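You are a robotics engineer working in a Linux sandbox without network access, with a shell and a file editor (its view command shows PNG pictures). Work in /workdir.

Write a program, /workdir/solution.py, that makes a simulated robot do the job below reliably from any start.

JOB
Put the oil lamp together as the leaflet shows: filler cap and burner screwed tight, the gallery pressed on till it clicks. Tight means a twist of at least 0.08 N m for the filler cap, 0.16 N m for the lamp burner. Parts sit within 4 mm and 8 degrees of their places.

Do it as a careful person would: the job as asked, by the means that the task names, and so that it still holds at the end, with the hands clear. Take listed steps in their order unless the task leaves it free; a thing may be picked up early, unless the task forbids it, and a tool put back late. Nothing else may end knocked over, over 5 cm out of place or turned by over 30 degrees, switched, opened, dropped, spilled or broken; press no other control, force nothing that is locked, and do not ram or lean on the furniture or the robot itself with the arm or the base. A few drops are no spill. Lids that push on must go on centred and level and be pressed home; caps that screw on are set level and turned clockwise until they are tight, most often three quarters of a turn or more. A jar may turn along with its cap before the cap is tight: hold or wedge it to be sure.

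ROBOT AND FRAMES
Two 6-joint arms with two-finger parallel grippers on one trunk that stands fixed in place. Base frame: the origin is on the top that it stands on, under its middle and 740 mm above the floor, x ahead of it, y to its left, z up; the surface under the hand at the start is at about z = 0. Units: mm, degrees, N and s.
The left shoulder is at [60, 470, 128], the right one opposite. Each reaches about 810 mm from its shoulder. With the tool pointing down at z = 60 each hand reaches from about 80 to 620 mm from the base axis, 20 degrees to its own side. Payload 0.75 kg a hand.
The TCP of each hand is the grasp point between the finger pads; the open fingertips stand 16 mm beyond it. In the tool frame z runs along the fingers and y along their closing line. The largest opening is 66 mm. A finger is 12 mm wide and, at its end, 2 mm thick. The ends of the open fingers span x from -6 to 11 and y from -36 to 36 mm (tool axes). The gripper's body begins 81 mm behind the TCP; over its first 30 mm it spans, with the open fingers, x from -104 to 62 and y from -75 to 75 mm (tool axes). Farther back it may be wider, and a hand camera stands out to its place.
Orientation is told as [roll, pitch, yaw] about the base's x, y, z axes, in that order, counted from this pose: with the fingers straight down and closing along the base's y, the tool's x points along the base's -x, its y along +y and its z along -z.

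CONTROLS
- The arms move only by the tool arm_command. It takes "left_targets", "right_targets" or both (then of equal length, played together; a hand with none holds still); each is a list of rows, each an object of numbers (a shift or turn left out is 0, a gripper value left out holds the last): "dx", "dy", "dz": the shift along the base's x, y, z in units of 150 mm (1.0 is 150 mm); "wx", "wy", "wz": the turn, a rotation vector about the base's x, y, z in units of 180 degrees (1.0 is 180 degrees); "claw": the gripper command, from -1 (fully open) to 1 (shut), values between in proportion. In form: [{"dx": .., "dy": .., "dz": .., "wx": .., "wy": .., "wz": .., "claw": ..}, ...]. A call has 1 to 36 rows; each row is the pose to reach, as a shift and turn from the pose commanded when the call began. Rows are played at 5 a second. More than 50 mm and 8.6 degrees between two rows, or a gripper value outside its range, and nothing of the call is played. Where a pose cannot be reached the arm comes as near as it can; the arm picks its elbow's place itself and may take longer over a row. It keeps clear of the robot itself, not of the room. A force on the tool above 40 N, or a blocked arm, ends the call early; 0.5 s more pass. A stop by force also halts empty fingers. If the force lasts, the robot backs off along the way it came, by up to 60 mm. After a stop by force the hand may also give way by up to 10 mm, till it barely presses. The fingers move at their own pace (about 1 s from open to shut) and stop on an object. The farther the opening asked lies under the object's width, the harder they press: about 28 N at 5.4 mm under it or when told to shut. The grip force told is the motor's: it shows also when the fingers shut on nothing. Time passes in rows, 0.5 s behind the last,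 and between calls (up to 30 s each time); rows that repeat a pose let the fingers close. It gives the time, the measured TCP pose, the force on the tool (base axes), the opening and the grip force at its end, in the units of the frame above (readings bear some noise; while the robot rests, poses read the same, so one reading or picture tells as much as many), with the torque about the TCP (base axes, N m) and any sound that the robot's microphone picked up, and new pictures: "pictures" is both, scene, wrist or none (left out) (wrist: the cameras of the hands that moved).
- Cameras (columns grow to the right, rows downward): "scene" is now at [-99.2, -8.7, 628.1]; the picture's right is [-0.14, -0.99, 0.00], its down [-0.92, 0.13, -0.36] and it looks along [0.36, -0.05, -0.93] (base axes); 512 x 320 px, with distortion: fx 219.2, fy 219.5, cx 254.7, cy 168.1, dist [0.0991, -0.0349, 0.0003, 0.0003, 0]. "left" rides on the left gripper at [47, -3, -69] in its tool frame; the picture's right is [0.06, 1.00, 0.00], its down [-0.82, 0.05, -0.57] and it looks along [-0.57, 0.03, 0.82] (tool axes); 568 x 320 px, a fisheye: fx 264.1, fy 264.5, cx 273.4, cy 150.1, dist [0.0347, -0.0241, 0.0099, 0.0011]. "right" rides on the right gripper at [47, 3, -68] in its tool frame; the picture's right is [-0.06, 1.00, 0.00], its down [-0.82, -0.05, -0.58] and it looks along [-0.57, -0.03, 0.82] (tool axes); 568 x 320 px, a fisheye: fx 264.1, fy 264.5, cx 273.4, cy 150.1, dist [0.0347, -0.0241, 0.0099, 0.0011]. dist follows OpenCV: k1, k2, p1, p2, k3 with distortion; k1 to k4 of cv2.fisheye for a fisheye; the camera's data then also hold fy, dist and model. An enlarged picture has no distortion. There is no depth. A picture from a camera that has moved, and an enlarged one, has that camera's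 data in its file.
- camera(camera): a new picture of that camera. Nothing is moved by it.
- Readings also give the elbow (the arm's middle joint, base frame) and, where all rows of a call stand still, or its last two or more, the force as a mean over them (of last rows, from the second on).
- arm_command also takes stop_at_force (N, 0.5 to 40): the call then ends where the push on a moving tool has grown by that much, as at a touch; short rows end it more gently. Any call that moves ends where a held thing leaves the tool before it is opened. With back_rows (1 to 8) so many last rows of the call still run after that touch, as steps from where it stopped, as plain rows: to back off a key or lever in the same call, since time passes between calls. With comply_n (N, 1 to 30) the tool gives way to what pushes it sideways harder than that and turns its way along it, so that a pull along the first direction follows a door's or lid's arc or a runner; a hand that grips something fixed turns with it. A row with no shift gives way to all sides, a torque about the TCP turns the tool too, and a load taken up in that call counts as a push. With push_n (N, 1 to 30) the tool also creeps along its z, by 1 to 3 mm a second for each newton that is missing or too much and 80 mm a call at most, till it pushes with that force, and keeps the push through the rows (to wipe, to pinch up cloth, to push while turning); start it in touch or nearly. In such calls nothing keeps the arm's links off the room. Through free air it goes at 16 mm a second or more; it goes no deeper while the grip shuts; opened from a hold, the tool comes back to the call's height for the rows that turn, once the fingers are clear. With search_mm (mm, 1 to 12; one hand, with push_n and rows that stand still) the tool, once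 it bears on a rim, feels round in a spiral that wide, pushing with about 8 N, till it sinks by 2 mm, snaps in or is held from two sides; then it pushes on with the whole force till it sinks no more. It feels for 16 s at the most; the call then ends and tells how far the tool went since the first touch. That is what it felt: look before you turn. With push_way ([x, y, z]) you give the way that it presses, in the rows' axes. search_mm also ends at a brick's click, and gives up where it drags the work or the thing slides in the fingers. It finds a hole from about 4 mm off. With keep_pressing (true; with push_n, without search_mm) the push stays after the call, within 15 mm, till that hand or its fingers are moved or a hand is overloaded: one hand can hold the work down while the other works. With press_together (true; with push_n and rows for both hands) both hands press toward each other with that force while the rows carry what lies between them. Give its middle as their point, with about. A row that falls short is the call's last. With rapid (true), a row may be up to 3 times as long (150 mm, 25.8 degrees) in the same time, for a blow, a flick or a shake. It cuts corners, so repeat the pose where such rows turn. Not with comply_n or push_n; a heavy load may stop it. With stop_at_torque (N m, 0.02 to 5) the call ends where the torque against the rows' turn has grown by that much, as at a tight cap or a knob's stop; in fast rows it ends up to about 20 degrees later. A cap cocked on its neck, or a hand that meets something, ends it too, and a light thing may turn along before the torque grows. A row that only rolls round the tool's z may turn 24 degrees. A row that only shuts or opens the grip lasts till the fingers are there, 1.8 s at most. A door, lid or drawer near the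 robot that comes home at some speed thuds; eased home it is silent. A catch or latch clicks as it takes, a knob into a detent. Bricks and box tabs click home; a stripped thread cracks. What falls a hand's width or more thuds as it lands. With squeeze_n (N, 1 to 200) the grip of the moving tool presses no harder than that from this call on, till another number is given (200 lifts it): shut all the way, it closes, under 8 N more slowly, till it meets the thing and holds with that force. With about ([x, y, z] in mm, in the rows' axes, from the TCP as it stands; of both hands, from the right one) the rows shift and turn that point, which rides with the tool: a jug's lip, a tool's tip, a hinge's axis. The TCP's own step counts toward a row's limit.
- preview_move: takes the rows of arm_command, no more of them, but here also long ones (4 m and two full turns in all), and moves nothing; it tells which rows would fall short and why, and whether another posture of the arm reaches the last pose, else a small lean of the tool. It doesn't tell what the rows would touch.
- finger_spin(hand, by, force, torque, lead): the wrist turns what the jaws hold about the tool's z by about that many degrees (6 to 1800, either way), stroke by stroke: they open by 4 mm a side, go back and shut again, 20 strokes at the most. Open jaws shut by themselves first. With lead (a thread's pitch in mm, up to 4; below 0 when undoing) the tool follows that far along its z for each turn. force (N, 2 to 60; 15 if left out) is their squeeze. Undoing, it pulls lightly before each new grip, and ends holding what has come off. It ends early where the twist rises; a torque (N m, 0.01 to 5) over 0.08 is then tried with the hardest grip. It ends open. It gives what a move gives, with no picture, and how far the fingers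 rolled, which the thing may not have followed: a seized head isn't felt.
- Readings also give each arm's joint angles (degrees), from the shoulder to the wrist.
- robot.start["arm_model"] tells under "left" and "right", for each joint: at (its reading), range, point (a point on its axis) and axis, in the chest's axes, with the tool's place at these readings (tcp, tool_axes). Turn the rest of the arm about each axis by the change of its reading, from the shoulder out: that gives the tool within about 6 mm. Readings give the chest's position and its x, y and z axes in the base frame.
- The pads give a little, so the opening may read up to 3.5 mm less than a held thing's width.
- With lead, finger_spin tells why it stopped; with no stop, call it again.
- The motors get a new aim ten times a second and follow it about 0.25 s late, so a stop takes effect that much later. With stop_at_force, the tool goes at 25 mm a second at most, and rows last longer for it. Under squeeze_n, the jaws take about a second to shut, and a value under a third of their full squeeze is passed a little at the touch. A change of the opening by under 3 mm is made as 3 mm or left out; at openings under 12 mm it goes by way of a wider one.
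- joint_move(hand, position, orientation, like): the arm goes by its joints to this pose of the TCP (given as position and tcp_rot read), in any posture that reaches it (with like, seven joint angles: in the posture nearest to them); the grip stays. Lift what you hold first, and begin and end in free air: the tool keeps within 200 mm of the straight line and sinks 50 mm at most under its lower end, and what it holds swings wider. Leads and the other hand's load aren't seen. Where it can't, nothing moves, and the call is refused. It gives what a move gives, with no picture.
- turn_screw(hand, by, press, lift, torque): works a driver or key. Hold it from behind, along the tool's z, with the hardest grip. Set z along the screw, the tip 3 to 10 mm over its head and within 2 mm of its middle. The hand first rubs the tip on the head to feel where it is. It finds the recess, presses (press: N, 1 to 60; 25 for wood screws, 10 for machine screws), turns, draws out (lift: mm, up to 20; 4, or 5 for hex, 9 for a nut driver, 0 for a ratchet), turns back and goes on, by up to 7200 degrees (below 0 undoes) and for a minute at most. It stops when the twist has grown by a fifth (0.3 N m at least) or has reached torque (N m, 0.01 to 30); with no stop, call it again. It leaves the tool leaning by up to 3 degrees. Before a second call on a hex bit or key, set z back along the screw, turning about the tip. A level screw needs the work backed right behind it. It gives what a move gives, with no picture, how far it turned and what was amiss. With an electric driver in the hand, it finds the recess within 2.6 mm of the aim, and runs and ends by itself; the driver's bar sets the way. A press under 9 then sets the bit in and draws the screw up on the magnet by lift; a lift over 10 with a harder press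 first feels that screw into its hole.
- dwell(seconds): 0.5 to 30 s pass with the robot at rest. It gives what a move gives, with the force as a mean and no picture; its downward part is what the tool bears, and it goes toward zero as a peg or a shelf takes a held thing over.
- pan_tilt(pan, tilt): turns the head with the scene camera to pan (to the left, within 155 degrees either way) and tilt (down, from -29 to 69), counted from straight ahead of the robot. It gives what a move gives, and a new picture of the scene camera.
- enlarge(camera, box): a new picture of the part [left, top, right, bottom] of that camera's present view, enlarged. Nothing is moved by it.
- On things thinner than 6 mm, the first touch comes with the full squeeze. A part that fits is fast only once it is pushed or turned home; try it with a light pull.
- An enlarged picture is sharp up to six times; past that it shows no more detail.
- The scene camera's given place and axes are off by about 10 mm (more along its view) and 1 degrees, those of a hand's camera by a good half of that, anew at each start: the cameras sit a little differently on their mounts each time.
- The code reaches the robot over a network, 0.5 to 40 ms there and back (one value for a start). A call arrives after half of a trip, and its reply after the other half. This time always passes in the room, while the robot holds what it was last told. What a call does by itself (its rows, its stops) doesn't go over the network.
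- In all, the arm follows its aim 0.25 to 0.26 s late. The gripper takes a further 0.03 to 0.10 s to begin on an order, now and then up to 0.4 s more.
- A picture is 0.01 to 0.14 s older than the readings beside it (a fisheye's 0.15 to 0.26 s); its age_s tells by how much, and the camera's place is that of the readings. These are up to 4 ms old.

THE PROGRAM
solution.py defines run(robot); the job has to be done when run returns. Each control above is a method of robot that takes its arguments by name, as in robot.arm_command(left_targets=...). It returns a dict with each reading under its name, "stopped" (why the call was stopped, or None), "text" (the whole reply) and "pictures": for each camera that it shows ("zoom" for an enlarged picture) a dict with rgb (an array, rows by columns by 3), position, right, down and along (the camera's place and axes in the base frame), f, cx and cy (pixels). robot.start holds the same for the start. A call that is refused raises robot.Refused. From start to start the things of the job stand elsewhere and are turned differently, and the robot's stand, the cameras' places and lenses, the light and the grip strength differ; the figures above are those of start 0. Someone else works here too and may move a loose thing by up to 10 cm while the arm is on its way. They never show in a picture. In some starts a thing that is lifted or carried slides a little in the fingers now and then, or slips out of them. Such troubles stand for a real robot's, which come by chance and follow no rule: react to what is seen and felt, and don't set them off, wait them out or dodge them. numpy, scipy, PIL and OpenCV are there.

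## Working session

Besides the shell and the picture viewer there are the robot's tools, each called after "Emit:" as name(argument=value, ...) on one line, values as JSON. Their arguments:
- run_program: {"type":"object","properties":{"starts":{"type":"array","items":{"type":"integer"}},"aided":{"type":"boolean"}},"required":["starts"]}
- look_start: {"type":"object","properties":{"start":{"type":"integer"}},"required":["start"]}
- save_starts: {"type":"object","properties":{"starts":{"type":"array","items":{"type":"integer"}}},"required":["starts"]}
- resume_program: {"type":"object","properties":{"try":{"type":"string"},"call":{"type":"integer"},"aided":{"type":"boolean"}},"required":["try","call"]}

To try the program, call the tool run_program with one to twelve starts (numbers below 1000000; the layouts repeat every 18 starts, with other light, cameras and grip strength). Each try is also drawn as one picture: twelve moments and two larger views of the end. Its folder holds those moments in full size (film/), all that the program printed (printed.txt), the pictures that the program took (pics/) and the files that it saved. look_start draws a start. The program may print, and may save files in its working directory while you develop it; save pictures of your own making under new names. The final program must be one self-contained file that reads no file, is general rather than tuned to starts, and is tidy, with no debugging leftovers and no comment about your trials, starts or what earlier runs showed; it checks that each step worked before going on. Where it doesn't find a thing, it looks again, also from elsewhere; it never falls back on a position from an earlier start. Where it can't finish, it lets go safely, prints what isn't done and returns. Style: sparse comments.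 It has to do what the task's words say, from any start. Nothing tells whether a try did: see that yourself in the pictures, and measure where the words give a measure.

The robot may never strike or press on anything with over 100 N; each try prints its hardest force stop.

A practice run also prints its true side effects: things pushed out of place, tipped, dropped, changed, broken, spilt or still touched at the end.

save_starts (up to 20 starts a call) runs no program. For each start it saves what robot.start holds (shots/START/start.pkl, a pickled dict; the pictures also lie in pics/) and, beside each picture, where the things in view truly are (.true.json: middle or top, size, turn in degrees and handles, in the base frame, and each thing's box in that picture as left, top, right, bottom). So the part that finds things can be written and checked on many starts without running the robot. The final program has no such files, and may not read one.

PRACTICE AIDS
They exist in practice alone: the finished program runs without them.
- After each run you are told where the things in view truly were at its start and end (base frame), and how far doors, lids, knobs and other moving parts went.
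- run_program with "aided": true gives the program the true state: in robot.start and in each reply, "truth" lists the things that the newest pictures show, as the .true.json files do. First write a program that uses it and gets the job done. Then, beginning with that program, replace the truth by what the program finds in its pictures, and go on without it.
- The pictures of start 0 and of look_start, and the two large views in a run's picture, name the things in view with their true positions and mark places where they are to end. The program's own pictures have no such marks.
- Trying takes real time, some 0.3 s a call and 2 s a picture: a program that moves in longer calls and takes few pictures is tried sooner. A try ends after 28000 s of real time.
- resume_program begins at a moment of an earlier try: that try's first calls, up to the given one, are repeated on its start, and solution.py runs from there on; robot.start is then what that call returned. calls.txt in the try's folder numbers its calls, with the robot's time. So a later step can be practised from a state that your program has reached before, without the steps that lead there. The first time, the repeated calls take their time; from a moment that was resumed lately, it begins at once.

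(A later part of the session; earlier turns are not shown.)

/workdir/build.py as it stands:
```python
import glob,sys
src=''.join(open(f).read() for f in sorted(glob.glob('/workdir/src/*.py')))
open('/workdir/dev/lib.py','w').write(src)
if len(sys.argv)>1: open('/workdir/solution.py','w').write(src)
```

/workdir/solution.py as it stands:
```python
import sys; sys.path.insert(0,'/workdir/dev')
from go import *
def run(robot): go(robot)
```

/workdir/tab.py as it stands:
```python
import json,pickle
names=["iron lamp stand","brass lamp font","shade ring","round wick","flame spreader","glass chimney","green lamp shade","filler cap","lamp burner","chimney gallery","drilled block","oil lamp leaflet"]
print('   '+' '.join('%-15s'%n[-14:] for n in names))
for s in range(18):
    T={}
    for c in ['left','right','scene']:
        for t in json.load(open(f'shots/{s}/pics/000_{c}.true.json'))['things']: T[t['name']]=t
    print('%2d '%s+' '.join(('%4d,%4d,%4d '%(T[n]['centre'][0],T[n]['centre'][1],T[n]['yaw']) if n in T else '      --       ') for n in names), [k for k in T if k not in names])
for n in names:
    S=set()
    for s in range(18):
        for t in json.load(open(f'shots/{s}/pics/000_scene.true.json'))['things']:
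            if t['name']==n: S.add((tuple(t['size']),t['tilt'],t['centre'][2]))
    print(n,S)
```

```bash
cd /workdir && python3 build.py && python3 tab.py
```

```text
   ron lamp stand  rass lamp font  shade ring      round wick      flame spreader  glass chimney   een lamp shade  filler cap      lamp burner     himney gallery  drilled block   l lamp leaflet 
 0  244,  -6, -98   114, 200, -25   308, 244,-100    99,-141, -26   379,-199, 174    92,-231, -21   352,-330, 121   367, -88,  21   235,-176, 160   212,-393, -97   383,  80, -90   554, 183, -94  []
 1  175,  60, -88   -26, 303,  95   196, 338, -83   354, -52, -55   202, -69,  84  -159, -80,  72   227,-208,  96    49,  68,-126    22,-105,-152    30,-291,-161   283, 180, -90   456, 340, -92  []
 2  166,  43, -88    68, 289,  86   238, 289, -92  -133,  53, -58    25, 124, -21   328,  20,-177   275,-266, 145   150, -97,  52   323, -67, 148    38,-137,-170   283, 180, -90   460, 273, -90  []
 3  234,  68, -10   185, 272, 152   384, 269, -98   462, -13, 112   380, 152,-176   531, -45,-143   485,-220, 176   279, -64, 146   296,-360, -66   350,-182,  56   433, 130, -90   593, 242, -90  []
 4  315,  -9,  -2   190, 286, -93   390, 345,-162   518, -97,-116   437,  70,  85   185, -99,   0   445,-316, 104   464, -74,  97   292,-366, -66    62,-187, 177   433, 130, -90   611, 270, -90  []
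 5  316, -46, -89   209, 153, -19   406, 272, -10   441, -75, -97   421, 104,  43   218,-294,  44   490,-294,  20   463,  26,  37   140,-124, -91   566,-143,-123   483,  80, -90   641, 299, -89  []
 6  363,  50, -90   140, 133,-160   466, 326,-101   490,  31, 174   568,  39,  11   268,-129,-107   482,-237,-154   404, -92,  34   206, -40,  17   315,-284, 172   483, 180, -90   652, 328, -90  []
 7  368,  53, -91   156, 111,  78   394, 367, 173   251,-141,  10   308, 174, -96   486, -80,  97   412,-274, -15   316, -79,  13   176,-105, -83   528,  22,  38   483, 180, -90   662, 320, -90  []
 8  282,  84,-104   229, 334, -58   413, 348, -94   274,-322,-137   300,-112, -65   422, -28,  95   514,-144,  80   446,  33,-125   392,-114,  56   169,-150, -39   433, 180, -90   599, 248, -89  []
 9  456,  51, -98   299, 259, -83   466, 321, -11   225,-222,-151   312, 113, 122   422,-143,   9   452,-273, 106   215,  70, 150   338, -82,  50   290,  10, 142   483, 180, -90   662, 320, -90  []
10  313,   0, -90   102, 207, 179   270, 253,  12   172,  66,  39   430, -63, 136   512, -79, 130   358,-221,  89   188,  -2,  23   131,-242,-101   139, -81,  13   433, 130, -90   583, 286, -88  []
11  374, -63, -89   301, 133, -86   460, 227, -81   462,-214,  17   188, -85,-172   579, -85,   8   402,-330,  62   233,  22,-135    73,-149, -72   233,-227, 165   483,  80, -90   656, 194, -93  []
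12  339, -66, -87   252, 219,  79   428, 209, -83   170,-211,-173   127,   2, -82   388,-389, -26   603,-218, 160   349,-281,-102   508, -53,  73   211,-295, 140   483,  80, -90   659, 172, -91  []
13  363,  50, -90   150, 267,-130   365, 310,-102   261, -88, -75   496,  84,-161   433, -99, -22   190,-243, 121   328, 201,  93   582, -30,  38   406,-260, -47   483, 180, -90   662, 320, -90  []
14  326,   1, -87   206, 294,-104   409, 306, -95   221,-114,  26   589, -72,  17   476, -33,-139   375,-239, -44   164,  66, 124   123,-142, -73   103,-238, 153   433, 130, -90   610, 263, -88  []
15  175,   4, -79   145, 247, -91   308, 262, -91   342,  54, 119   245,-170, -65   453,  28, -69   344,-288,  65   -22, -92,  74   143,-246,-142   409,-106, 102   333, 130, -90   501, 321, -91  []
16  176, -17,-167    55, 244, -60   246, 265,-103   302, -65, -76   368,-153,-103   450, -96, -28   261,-297, -54   -80,-142, -90    20,-118,-120   110,-273,  79   333,  80, -90   485, 253, -90  []
17  259, 116, -93   186, 299, 107   364, 352, -91    65, 143, 134   524,  71,-133   419, 109, -30   403,-163,  -1   142,-140,-166   230, -59,  65   181,-224,  50   383, 230, -90   545, 374, -89  []
iron lamp stand {((160.0, 160.0, 26.0), 0, 13.0)}
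brass lamp font {((132.0, 132.0, 60.0), 0, 30.0)}
shade ring {((126.0, 126.0, 12.0), 0, 6.0)}
round wick {((22.0, 21.0, 26.0), 0, 13.0)}
flame spreader {((19.0, 19.0, 32.0), 0, 16.0)}
glass chimney {((50.0, 48.0, 150.0), 0, 75.0)}
green lamp shade {((117.0, 117.0, 88.0), 0, 44.0)}
filler cap {((25.0, 25.0, 15.0), 0, 8.0)}
lamp burner {((44.0, 58.0, 68.0), 0, 34.0), ((44.0, 58.0, 68.0), 109, 14.0)}
chimney gallery {((52.0, 52.0, 28.0), 0, 14.0)}
drilled block {((40.0, 40.0, 20.0), 0, 10.0)}
oil lamp leaflet {((420.0, 193.0, 265.0), 0, 133.0)}
```

Emit:
run_program(starts=[37,56,49,47], aided=true)

```text
start 37: the program ran to its end; ended at 251 s after 157 calls; force stops 0; side effects: none; picture: runs/039_start37/film.png
truly, at the start (base frame, mm): iron lamp stand middle [175.0, 60.0, 13.0], turned -88.0 degrees; brass lamp font middle [-26.0, 303.0, 30.0], turned 95.0 degrees; shade ring middle [196.0, 338.0, 6.0], turned -83.0 degrees; round wick middle [354.0, -52.0, 13.0], turned -55.0 degrees; flame spreader middle [202.0, -69.0, 16.0], turned 84.0 degrees; glass chimney middle [-159.0, -80.0, 75.0], turned 72.0 degrees; green lamp shade middle [227.0, -208.0, 44.0], turned 96.0 degrees; filler cap middle [49.0, 68.0, 8.0], turned -126.0 degrees; lamp burner middle [22.0, -105.0, 14.0], turned -152.0 degrees; chimney gallery middle [30.0, -291.0, 14.0], turned -161.0 degrees; oil lamp leaflet middle [456.0, 340.0, 133.0], turned -92.0 degrees; drilled block middle [283.0, 180.0, 10.0], turned -90.0 degrees
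truly, at the end (base frame, mm): iron lamp stand middle [175.0, 60.0, 13.0], turned -88.0 degrees; brass lamp font middle [-26.0, 303.0, 30.0], turned 95.0 degrees; shade ring middle [196.0, 338.0, 6.0], turned -83.0 degrees; round wick middle [354.0, -52.0, 13.0], turned -55.0 degrees; flame spreader middle [202.0, -69.0, 16.0], turned 84.0 degrees; glass chimney middle [-159.0, -80.0, 75.0], turned 72.0 degrees; green lamp shade middle [227.0, -208.0, 44.0], turned 96.0 degrees; filler cap middle [49.0, 68.0, 8.0], turned -126.0 degrees; lamp burner middle [22.0, -105.0, 14.0], turned -152.0 degrees; chimney gallery middle [30.0, -291.0, 14.0], turned -161.0 degrees; oil lamp leaflet middle [456.0, 340.0, 133.0], turned -92.0 degrees; drilled block middle [283.0, 180.0, 10.0], turned -90.0 degrees
Trying again: cannot find the chimney.
   [80] ov15
Giving up: cannot find the chimney.
Not put on: font, cap, burner, ring, wick, spreader, gallery, chimney, shade.
   [155] ov28
total 222s, robot 250.7, calls 157

start 56: the program ran to its end; ended at 1040 s after 779 calls; force stops 0; side effects: none; picture: runs/039_start56/film.png
truly, at the start (base frame, mm): iron lamp stand middle [166.0, 43.0, 13.0], turned -88.0 degrees; brass lamp font middle [68.0, 289.0, 30.0], turned 86.0 degrees; shade ring middle [238.0, 289.0, 6.0], turned -92.0 degrees; round wick middle [-133.0, 53.0, 13.0], turned -58.0 degrees; flame spreader middle [25.0, 124.0, 16.0], turned -21.0 degrees; glass chimney middle [328.0, 20.0, 75.0], turned -177.0 degrees; green lamp shade middle [275.0, -266.0, 44.0], turned 145.0 degrees; filler cap middle [150.0, -97.0, 8.0], turned 52.0 degrees; lamp burner middle [323.0, -67.0, 14.0], turned 148.0 degrees; chimney gallery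 middle [38.0, -137.0, 14.0], turned -170.0 degrees; oil lamp leaflet middle [460.0, 273.0, 133.0], turned -90.0 degrees; drilled block middle [283.0, 180.0, 10.0], turned -90.0 degrees
truly, at the end (base frame, mm): iron lamp stand middle [166.0, 44.0, 13.0], turned -88.0 degrees; brass lamp font middle [166.0, 45.0, 40.0], turned 94.0 degrees; shade ring middle [166.0, 44.0, 92.0], turned -79.0 degrees; flame spreader middle [166.0, 46.0, 128.0], turned -25.0 degrees; glass chimney middle [167.0, 45.0, 184.0], turned -151.0 degrees; green lamp shade middle [165.0, 45.0, 133.0], turned 127.0 degrees; filler cap middle [163.0, 95.0, 62.0], turned 41.0 degrees; lamp burner middle [166.0, 38.0, 96.0], turned -4.0 degrees; chimney gallery middle [166.0, 45.0, 110.0], turned 125.0 degrees; oil lamp leaflet middle [460.0, 273.0, 133.0], turned -90.0 degrees; drilled block middle [283.0, 180.0, 10.0], turned -90.0 degrees
   [33] bearings 58s
   errs {'sta': [-4.0, 2.0], 'fon': [-6.0, 2.0], 'cap': [-3.0, 2.0], 'bur': [4.0, 5.0], 'rin': [-5.0, 3.0], 'wic': [-4.0, -1.0], 'spr': [-5.0, 0.0], 'gal': [-3.0, 1.0], 'chi': [-4.0, 3.0], 'sha': [-1.0, 2.0]}
   [36] grasp font left 0
The font is on.
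   [81] 51s truth [165.0, 43.0, 40.0] t0 [10.0, 70.0] est [161.8  44.9  40. ]
   [82] grasp cap left 0
The cap bore a twist of 0.20 N m.
The cap bore a twist of 0.19 N m.
The cap is on.
   [211] 178s truth [153.0, 91.0, 62.0] t0 [54.0, 69.0] est [148.5  92.8  60.8]
   [212] grasp burner right 129
   [240] grasp burner right 62
   [270] grasp burner right 0
The burner bore a twist of 0.36 N m.
The burner bore a twist of 0.32 N m.
The burner is on.
   [423] 254s truth [165.0, 38.0, 96.0] t0 [62.0, 130.0] est [162.8  46.3  95.8]
   [425] grasp ring left 0
The ring is on.
   [477] 64s truth [166.0, 44.0, 92.0] t0 [86.0, 98.0] est [163.   47.   91.6]
   [478] grasp wick left 0
The wick is on.
   [528] 59s truth [167.0, 45.0, 119.0] t0 [106.0, 132.0] est [163.5  46.3 117.9]
   [529] grasp spreader left 0
The spreader is on.
   [581] 65s truth [166.0, 45.0, 128.0] t0 [112.0, 145.0] est [162.5  45.7 127.9]
   [582] grasp gallery right 10
   >> 669 arm_command heard: snap
The gallery is on.
   [672] 109s truth [166.0, 45.0, 110.0] t0 [96.0, 124.0] est [163.4  45.9 109.7]
   [673] grasp chimney right 30
The chimney is on.
   [728] 76s truth [167.0, 45.0, 184.0] t0 [109.0, 259.0] est [162.1  46.  183.7]
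   [729] grasp shade right 60
The shade is on.
   [775] 81s truth [165.0, 45.0, 133.0] t0 [89.0, 177.0] est [163.5  45.4 132.5]
The lamp is put together.
   [775] ov160
total 1004s, robot 1039.9, calls 779

start 49: the program ran to its end; ended at 1130 s after 890 calls; force stops 0; side effects: none; picture: runs/039_start49/film.png
truly, at the start (base frame, mm): iron lamp stand middle [363.0, 50.0, 13.0], turned -90.0 degrees; brass lamp font middle [150.0, 267.0, 30.0], turned -130.0 degrees; shade ring middle [365.0, 310.0, 6.0], turned -102.0 degrees; round wick middle [261.0, -88.0, 13.0], turned -75.0 degrees; flame spreader middle [496.0, 84.0, 16.0], turned -161.0 degrees; glass chimney middle [433.0, -99.0, 75.0], turned -22.0 degrees; green lamp shade middle [190.0, -243.0, 44.0], turned 121.0 degrees; filler cap middle [328.0, 201.0, 8.0], turned 93.0 degrees; lamp burner middle [582.0, -30.0, 14.0], turned 38.0 degrees; chimney gallery middle [406.0, -260.0, 14.0], turned -47.0 degrees; drilled block middle [483.0, 180.0, 10.0], turned -90.0 degrees; oil lamp leaflet middle [662.0, 320.0, 133.0], turned -90.0 degrees
truly, at the end (base frame, mm): iron lamp stand middle [363.0, 49.0, 13.0], turned -90.0 degrees; brass lamp font middle [364.0, 48.0, 40.0], turned 131.0 degrees; shade ring middle [364.0, 47.0, 92.0], turned -93.0 degrees; round wick middle [364.0, 47.0, 119.0], turned -76.0 degrees; flame spreader middle [364.0, 48.0, 128.0], turned -161.0 degrees; glass chimney middle [363.0, 48.0, 184.0], turned -22.0 degrees; green lamp shade middle [364.0, 48.0, 133.0], turned 72.0 degrees; filler cap middle [331.0, 85.0, 62.0], turned 89.0 degrees; chimney gallery middle [364.0, 48.0, 110.0], turned -64.0 degrees
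   [32] bearings 55s
   errs {'sta': [-0.0, -3.0], 'fon': [1.0, -2.0], 'cap': [0.0, -3.0], 'bur': [-2.0, -10.0], 'rin': [2.0, -3.0], 'wic': [-2.0, -2.0], 'spr': [1.0, -4.0], 'gal': [-2.0, -4.0], 'chi': [-1.0, -4.0], 'sha': [42.0, 46.0]}
   [36] grasp font left 0
The font is on.
   [78] 51s truth [363.0, 50.0, 40.0] t0 [10.0, 70.0] est [362.5  46.9  40. ]
   [79] grasp cap left 0
The cap bore a twist of 0.19 N m.
The cap bore a twist of 0.21 N m.
The cap is on.
   [211] 172s truth [331.0, 86.0, 62.0] t0 [54.0, 69.0] est [329.2  83.5  60.7]
   [212] grasp burner left 159
   [245] grasp burner right 66
   [275] grasp burner left 0
The burner bore a twist of 0.24 N m.
The burner bore a twist of 0.25 N m.
The burner is on.
   [412] 249s truth [358.0, 51.0, 96.0] t0 [62.0, 130.0] est [361.6  48.   96.4]
   [414] grasp ring left 10
The ring is on.
   [463] 58s truth [364.0, 47.0, 92.0] t0 [86.0, 98.0] est [361.2  46.7  91.9]
   [464] grasp wick left 10
The wick is on.
   [522] 63s truth [364.0, 47.0, 119.0] t0 [106.0, 132.0] est [361.9  46.6 118.2]
   [523] grasp spreader left 10
The spreader is on.
   [577] 60s truth [364.0, 48.0, 128.0] t0 [112.0, 145.0] est [362.5  47.3 128.1]
   [578] grasp gallery right 30
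   >> 595 arm_command heard: thud | stopped in row 15 (right hand): the held thing left the tool; the commanded pose is now the measured one
Trying again: stopped in row 15 (right hand): the held thing left the tool; the commanded pose is now the measured one.
   [595] ov116
   [610] grasp gallery left 50
Trying again: the fingers caught on the way to the gallery.
   [626] ov122
   [630] grasp gallery left 50
   [664] grasp gallery left 10
Trying again: the gallery caught on the way down.
   [698] ov137
   >> 778 arm_command heard: snap
The gallery is on.
   [781] 227s truth [364.0, 48.0, 110.0] t0 [96.0, 124.0] est [362.4  47.  110.1]
   [782] grasp chimney right 40
The chimney is on.
   [839] 82s truth [363.0, 48.0, 184.0] t0 [109.0, 259.0] est [362.6  47.6 184.4]
   [840] grasp shade right 60
The shade is on.
   [886] 74s truth [364.0, 48.0, 133.0] t0 [89.0, 177.0] est [362.2  46.5 133. ]
The lamp is put together.
   [886] ov185
total 1097s, robot 1129.5, calls 890

start 47: the program ran to its end; ended at 1004 s after 763 calls; force stops 0; side effects: none; picture: runs/039_start47/film.png
truly, at the start (base frame, mm): iron lamp stand middle [374.0, -63.0, 13.0], turned -89.0 degrees; brass lamp font middle [301.0, 133.0, 30.0], turned -86.0 degrees; shade ring middle [460.0, 227.0, 6.0], turned -81.0 degrees; round wick middle [462.0, -214.0, 13.0], turned 17.0 degrees; flame spreader middle [188.0, -85.0, 16.0], turned -172.0 degrees; glass chimney middle [579.0, -85.0, 75.0], turned 8.0 degrees; green lamp shade middle [402.0, -330.0, 44.0], turned 62.0 degrees; filler cap middle [233.0, 22.0, 8.0], turned -135.0 degrees; lamp burner middle [73.0, -149.0, 14.0], turned -72.0 degrees; chimney gallery middle [233.0, -227.0, 14.0], turned 165.0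 degrees; drilled block middle [483.0, 80.0, 10.0], turned -90.0 degrees; oil lamp leaflet middle [656.0, 194.0, 133.0], turned -93.0 degrees
truly, at the end (base frame, mm): iron lamp stand middle [375.0, -63.0, 13.0], turned -89.0 degrees; brass lamp font middle [375.0, -62.0, 40.0], turned -121.0 degrees; shade ring middle [374.0, -63.0, 92.0], turned -46.0 degrees; round wick middle [375.0, -62.0, 119.0], turned 59.0 degrees; flame spreader middle [376.0, -62.0, 128.0], turned -160.0 degrees; glass chimney middle [375.0, -62.0, 184.0], turned 4.0 degrees; green lamp shade middle [375.0, -63.0, 133.0], turned 115.0 degrees; filler cap middle [349.0, -105.0, 62.0], turned -166.0 degrees; chimney gallery middle [375.0, -62.0, 110.0], turned 114.0 degrees
   [33] bearings 57s
   errs {'sta': [5.0, 3.0], 'fon': [4.0, 3.0], 'cap': [4.0, 2.0], 'bur': [-0.0, 4.0], 'rin': [3.0, 4.0], 'wic': [7.0, 3.0], 'spr': [4.0, 2.0], 'gal': [5.0, 1.0], 'chi': [5.0, 4.0], 'sha': [7.0, 2.0]}
   [36] grasp font left 20
The font is on.
   [68] 42s truth [374.0, -64.0, 40.0] t0 [10.0, 70.0] est [377.2 -59.5  40. ]
   [69] grasp cap right 0
The cap bore a twist of 0.16 N m.
The cap bore a twist of 0.21 N m.
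The cap is on.
   [198] 172s truth [350.0, -107.0, 62.0] t0 [54.0, 69.0] est [ 354.9 -104.4   61. ]
   [199] grasp burner right 62
   [229] grasp burner right 0
The burner bore a twist of 0.26 N m.
The burner bore a twist of 0.28 N m.
The burner is on.
   [373] 215s truth [377.0, -69.0, 96.0] t0 [62.0, 130.0] est [380.1 -59.6  96.3]
   [375] grasp ring left 30
The ring is on.
   [426] 61s truth [375.0, -63.0, 92.0] t0 [86.0, 98.0] est [378.1 -59.   91.9]
   [427] grasp wick right 10
The wick is on.
   [476] 54s truth [376.0, -62.0, 119.0] t0 [106.0, 132.0] est [379.7 -58.8 118.1]
   [477] grasp spreader right 10
The spreader is on.
   [529] 61s truth [376.0, -62.0, 128.0] t0 [112.0, 145.0] est [379.4 -59.6 128. ]
   [530] grasp gallery right 10
   >> 619 arm_command heard: snap
The gallery is on.
   [622] 103s truth [375.0, -62.0, 110.0] t0 [96.0, 124.0] est [378.2 -59.7 109.8]
   [623] grasp chimney right 30
Trying again: the chimney caught on the way down.
   [666] ov129
The chimney is on.
   [708] 140s truth [375.0, -61.0, 184.0] t0 [109.0, 259.0] est [378.9 -59.5 183.9]
   [709] grasp shade right 60
The shade is on.
   [759] 86s truth [375.0, -63.0, 133.0] t0 [89.0, 177.0] est [378.2 -59.7 132.6]
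The lamp is put together.
   [759] ov163
total 1001s, robot 1004.1, calls 763
```

```bash
cd /workdir
ls runs/039_start37 runs/039_start37/ov | head -80; cat src/45_scan.py
```

```text
runs/039_start37:
calls.log
calls.txt
film
film.png
moves.pkl
ov
pics
printed.txt
solution.py

runs/039_start37/ov:
001.jpg
001.pkl
002.jpg
002.pkl
003.jpg
003.pkl
004.jpg
004.pkl
005.jpg
005.pkl
006.jpg
006.pkl
007.jpg
007.pkl
008.jpg
008.pkl
009.jpg
009.pkl
010.jpg
010.pkl
011.jpg
011.pkl
012.jpg
012.pkl
013.jpg
013.pkl
014.jpg
014.pkl
015.jpg
015.pkl
016.jpg
016.pkl
017.jpg
017.pkl
018.jpg
018.pkl
019.jpg
019.pkl
020.jpg
020.pkl
021.jpg
021.pkl
022.jpg
022.pkl
023.jpg
023.pkl
024.jpg
024.pkl
025.jpg
025.pkl
026.jpg
026.pkl
027.jpg
027.pkl
028.jpg
028.pkl


# ---------------------------------------------------------------- finding things on the table

Find = namedtuple("Find", "score name pose")
BLOCK = [Lathe([(3, 0), (22.6, 0), (22.6, 20), (3, 20)])]
STUFF = {"stand": "iron", "font": "brass", "ring": "brass", "burner": "brass", "gallery": "brass", "cap": "brass",
         "shade": "green", "chimney": "pale", "wick": "pale", "spreader": "pale", "block": "wood"}


def ramp(x, low, high):
    return np.clip((x - low) / (high - low), 0, 1)


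def on_level(eye, rays, height):
    """Where a camera's rays come down to this height."""
    rays = rays @ eye.R.T
    return eye.p + rays * (height - eye.p[2]) / np.minimum(rays[..., 2:], -0.1)


def stitch(tiles, f=640.0):
    """One picture from several enlargements of the same view."""
    low = np.min([-t.centre / t.f for t in tiles], 0)
    size = ((np.max([(t.size - 1 - t.centre) / t.f for t in tiles], 0) - low) * f).astype(int)
    rgb = np.zeros((size[1], size[0], 3), np.uint8)
    for t in tiles:
        M = np.c_[np.eye(2) * f / t.f, -low * f - t.centre * f / t.f]
        cv2.warpAffine(t.rgb, M, tuple(size), rgb, borderMode=cv2.BORDER_TRANSPARENT)
    given = tiles[0].given
    return View(tiles[0].camera, dict(zip(("right", "down", "along"), given.R.T), rgb=rgb, position=given.p,
                                      f=f, cx=-low[0] * f, cy=-low[1] * f))


def rests(name):
    """The poses in which a part can rest on the table, upright first."""
    profile = np.vstack([shape.a for shape in SHAPES[name]])
    rim = cv2.convexHull(np.vstack([profile, profile * [-1, 1]]).astype(np.float32))[:, 0].astype(float)
    poses = [Pose()]
    for a, b in zip(rim, np.roll(rim, -1, 0)):
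        out = unit([b[1] - a[1], a[0] - b[0]])
        tilt = np.degrees(np.arctan2(out[0], -out[1]))
        balance = (np.array([0, 0.45 * HEIGHT[name]]) - a) @ unit(b - a)
        reversible = name == "wick" and abs(tilt) > 150
        if out[0] > -1e-6 and abs(tilt) > 45 and norm(b - a) > 10 and -2 < balance < norm(b - a) + 2 and not reversible:
            poses.append(Pose(Z * (out @ a), about(1, abs(tilt))))
    return poses


class Scan:
    """Tells the table from what stands on it, and matches the parts' silhouettes against that."""

    def __init__(self, view, eye):
        self.view, self.eye = view, eye
        logs = np.log(cv2.GaussianBlur(view.rgb.astype(np.float32), (0, 0), 0.9) + 8)
        colour = logs @ np.float32([[1 / 3, 1, -1], [1 / 3, 0, 2], [1 / 3, -1, -1]])
        coarse = colour[::8, ::8]
        ground = self.ground(np.dstack(np.meshgrid(*(np.arange(n)[::8] for n in view.size))))
        bare = (np.abs(ground[..., :2] - [200, 0]) < [350, 400]).all(2) & (coarse[..., 0] > 4.0)
        usual = np.median(coarse[bare] if bare.any() else coarse.reshape(-1, 3), 0)
        for _ in range(2):
            like = (np.abs(coarse - usual) < [0.6, 0.08, 0.07]).all(2, keepdims=True).astype(np.float32)
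            sums = cv2.GaussianBlur(np.dstack([(coarse - usual) * like, like]), (0, 0), view.f / 90)
            usual = usual + sums[..., :3] / (sums[..., 3:] + 0.02)
        light, warm, green = np.moveaxis(colour - cv2.resize(usual, tuple(view.size)), 2, 0)
        self.table = ramp(abs(warm), 0.11, 0.05) * ramp(abs(green), 0.14, 0.08) * ramp(light, -1.1, -0.8)
        self.paper = (light > 0.2) & (warm < -0.03)
        self.stuff = {"brass": ramp(warm, 0.2, 0.45) * ramp(green, 0.2, 0.3),
                      "wood": ramp(warm, 0.1, 0.2) * ramp(green, 0.42, 0.3) * ramp(light, -0.9, -0.6),
                      "green": ramp(warm, 0, -0.2) * ramp(green, 0.3, 0.6),
                      "iron": ramp(warm, -0.05, -0.15) * ramp(green, 0.3, 0.2) * ramp(light, -0.4, -0.6),
                      "pale": ramp(abs(warm + 0.23), 0.18, 0.12) * ramp(green, 0.25, 0.15) * ramp(light, -0.7, -0.45)}

    def ground(self, pixels, height=0.0):
        return on_level(self.eye, self.view.rays(pixels), height)

    def pixels(self, points):
        return self.view.pixels(self.eye.inv @ points)

    def silhouette(self, name, pose, border):
        """A part's mask and the pixel of its top left corner."""
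        circle = np.array([heading(a) for a in range(0, 361, 18)])
        rings = [self.pixels(pose @ (s.a[:, :1, None] * circle + s.a[:, 1:, None] * Z)) for s in SHAPES.get(name, BLOCK)]
        quads = np.concatenate([np.stack([a[:, :-1], a[:, 1:], b[:, 1:], b[:, :-1]], 2).reshape(-1, 4, 2)
                                for a in rings for b in [np.roll(a, -1, 0)]]).clip(-400, self.view.size + 400)
        corner = quads.min((0, 1)).astype(int) - border
        mask = np.zeros((quads.max((0, 1)).astype(int) + border + 2 - corner)[::-1], np.uint8)
        for quad in np.round((quads - corner) * 8).astype(np.int32):
            cv2.fillConvexPoly(mask, quad, 1, shift=3)
        return mask, corner

    @staticmethod
    def patch(image, corner, shape):
        """A cut from a map, with zeros where it reaches past the picture."""
        return cv2.warpAffine(image, np.c_[np.eye(2), -corner], tuple(shape[::-1]), flags=cv2.INTER_NEAREST)

    def match(self, name, pose, reach):
        """Slide a silhouette by up to reach pixels to where it has its stuff inside and table round it."""
        mask, corner = self.silhouette(name, pose, 7)
        core = cv2.erode(mask, np.ones((2, 2), np.uint8))
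        band = cv2.dilate(mask, np.ones((11, 11), np.uint8)) - cv2.dilate(mask, np.ones((3, 3), np.uint8))
        stuff, table = (self.patch(m, corner - reach, np.add(mask.shape, 2 * reach))
                        for m in (self.stuff[STUFF[name]], self.table))
        share, inside, outside = (
            cv2.matchTemplate(image, np.float32(weights / max(weights.sum(), 1)), cv2.TM_CCORR)
            for image, weights in ((stuff, core), (table, core), (0.4 + 0.6 * table - 0.4 * stuff, band)))
        _, score, _, at = cv2.minMaxLoc((outside - inside) * ramp(share, 0.1, 0.45))
        middle = pose @ (Z * HEIGHT.get(name, 20) / 2)
        moved = self.ground(self.pixels(middle) + at - reach, middle[2])
        return Find(score, name, pose.shifted(moved - middle))

    def edge_score(self, name, pose):
        if name not in SHAPES:
            return 0.8
        eye = pose.inv @ self.eye.p
        P, T, out, _ = (np.concatenate(x) for x in zip(*[s.edges(eye, RADIUS[name] / 6) for s in SHAPES[name]]))
        seen = ~np.any([s.hides(P + 0.2 * out, eye) for s in SHAPES[name]], 0)
        u = self.pixels(pose @ P[seen])
        t = unit(self.pixels(pose @ (P + 0.1 * T)[seen]) - u)
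        doubled = np.c_[t[:, 1] ** 2 - t[:, 0] ** 2, -2 * t[:, 0] * t[:, 1]]
        shifts = np.mgrid[-2:3, -2:3].reshape(2, -1).T[:, None]
        return float((sample(self.view.grain(0.7), u + shifts, cv2.BORDER_CONSTANT) * doubled).sum(2).mean(1).max())

    def top_misfit(self, name, pose):
        """The wick and the spreader look alike, but only the wick has a dark bore."""
        if name not in ("wick", "spreader"):
            return 0.0
        top = pose @ (Z * HEIGHT[name]) if pose.axis[2] > 0 else pose.p
        solid = float(sample(self.stuff["pale"], self.pixels(top) + np.mgrid[-1:2, -1:2].T).mean())
        return 0.6 * (solid if name == "wick" else 1 - solid)

    def seeds(self, name):
        """Pixels at which a patch of the part's stuff and size stands out from the table."""
        size = max(2.0, 0.25 * min(RADIUS.get(name, 23), 50) * self.view.f / max(self.eye.p[2], 80))
        stuff, table = (cv2.resize(m, None, fx=0.5, fy=0.5, interpolation=cv2.INTER_AREA)
                        for m in (self.stuff[STUFF[name]], self.table))
        peaks = cv2.GaussianBlur(stuff, (0, 0), 1.3 * size) * cv2.GaussianBlur(table, (0, 0), 3.5 * size) ** 2
        at = np.argwhere((peaks == cv2.dilate(peaks, np.ones((int(size) * 4 + 1,) * 2))) & (peaks > 0.02))
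        at = 2.0 * at[np.argsort(-peaks[tuple(at.T)]), ::-1]
        return at[(np.abs(self.ground(at)[:, :2] - [280, 0]) < [520, 560]).all(1)][:12]

    def candidates(self, name, tipped):
        def spun(pose, yaw):
            return pose.turned(about(2, yaw), pose @ (Z * HEIGHT.get(name, 20) / 2))

        found = []
        for seed in self.seeds(name):
            for rest in rests(name) if tipped else [Pose()]:
                middle, lying = rest @ (Z * HEIGHT.get(name, 20) / 2), abs(rest.axis[2]) < 0.99
                spot = self.ground(seed, middle[2])
                reach = int(0.7 * max(RADIUS.get(name, 23), middle[2]) * self.view.f / norm(spot - self.eye.p)) + 6
                find = max((self.match(name, spun(rest.shifted(spot - middle), yaw), reach)
                            for yaw in (range(0, 360, 20) if lying else [0])), key=lambda f: f.score)
                if find.score > 0.3:
                    find = max((self.match(name, spun(find.pose, yaw), 5)
                                for yaw in (range(-12, 13, 4) if lying else [0])), key=lambda f: f.score)
                    detail = self.edge_score(name, find.pose) - (0 if lying else self.top_misfit(name, find.pose))
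                    found.append(find._replace(score=find.score + detail - 0.15 * (rest.axis[2] < 0.99 and name != "burner")))
        return found

    def explain(self, name, pose):
        """Take a known thing out of the maps."""
        mask, corner = self.silhouette(name, pose, 4)
        self.blank(self.patch(cv2.dilate(mask, np.ones((3, 3), np.uint8)), -corner, self.table.shape) > 0)

    def blank(self, where):
        self.table[where] = 0.5
        for stuff in self.stuff.values():
            stuff[where] = 0

    def find(self, names, tipped=()):
        """Poses for as many of these things as can be told apart; the sure ones are settled first."""
        found = {}
        for least in (1.7, 1.0):
            pool = [find for name in names if name not in found for find in self.candidates(name, name in tipped)]
            for find in sorted(pool, key=lambda f: -f.score):
                if find.name not in found and find.score > least and self.match(find.name, find.pose, 0).score > 0.3:
                    found[find.name] = find
                    self.explain(find.name, find.pose)
        return found

    def bare_share(self, name, pose):
        """How much of a part's silhouette shows bare table."""
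        mask, corner = self.silhouette(name, pose, 2)
        core = cv2.erode(mask, np.ones((3, 3), np.uint8))
        return float((self.patch(self.table, corner, mask.shape) * core).sum() / max(core.sum(), 1))

    def leaflet(self):
        """Pixels along the leaflet's foot, if it shows; it is taken out of the maps."""
        rows, columns = np.nonzero(self.paper)
        ahead = np.zeros(self.paper.shape, np.uint8)
        ahead[rows, columns] = (np.abs(self.ground(np.c_[columns, rows])[:, :2] - [900, 250]) < [650, 600]).all(1)
        ahead = cv2.morphologyEx(ahead, cv2.MORPH_CLOSE, np.ones((5, 5), np.uint8))
        blobs = cv2.findContours(ahead, cv2.RETR_EXTERNAL, cv2.CHAIN_APPROX_NONE)[0]
        sheet = np.zeros_like(ahead)
        cv2.drawContours(sheet, sorted(blobs, key=cv2.contourArea)[-1:], -1, 1, -1)
        sheet = cv2.morphologyEx(sheet, cv2.MORPH_OPEN, np.ones((45, 45), np.uint8))
        columns = np.flatnonzero(sheet.any(0))
        if len(columns) < 100:
            return None
        rows = len(sheet) - sheet[::-1, columns].argmax(0)
        self.blank(cv2.dilate(sheet, np.ones((5, 5), np.uint8)) > 0)
        return np.c_[columns, rows][rows > np.percentile(rows, 75) - 20]
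```

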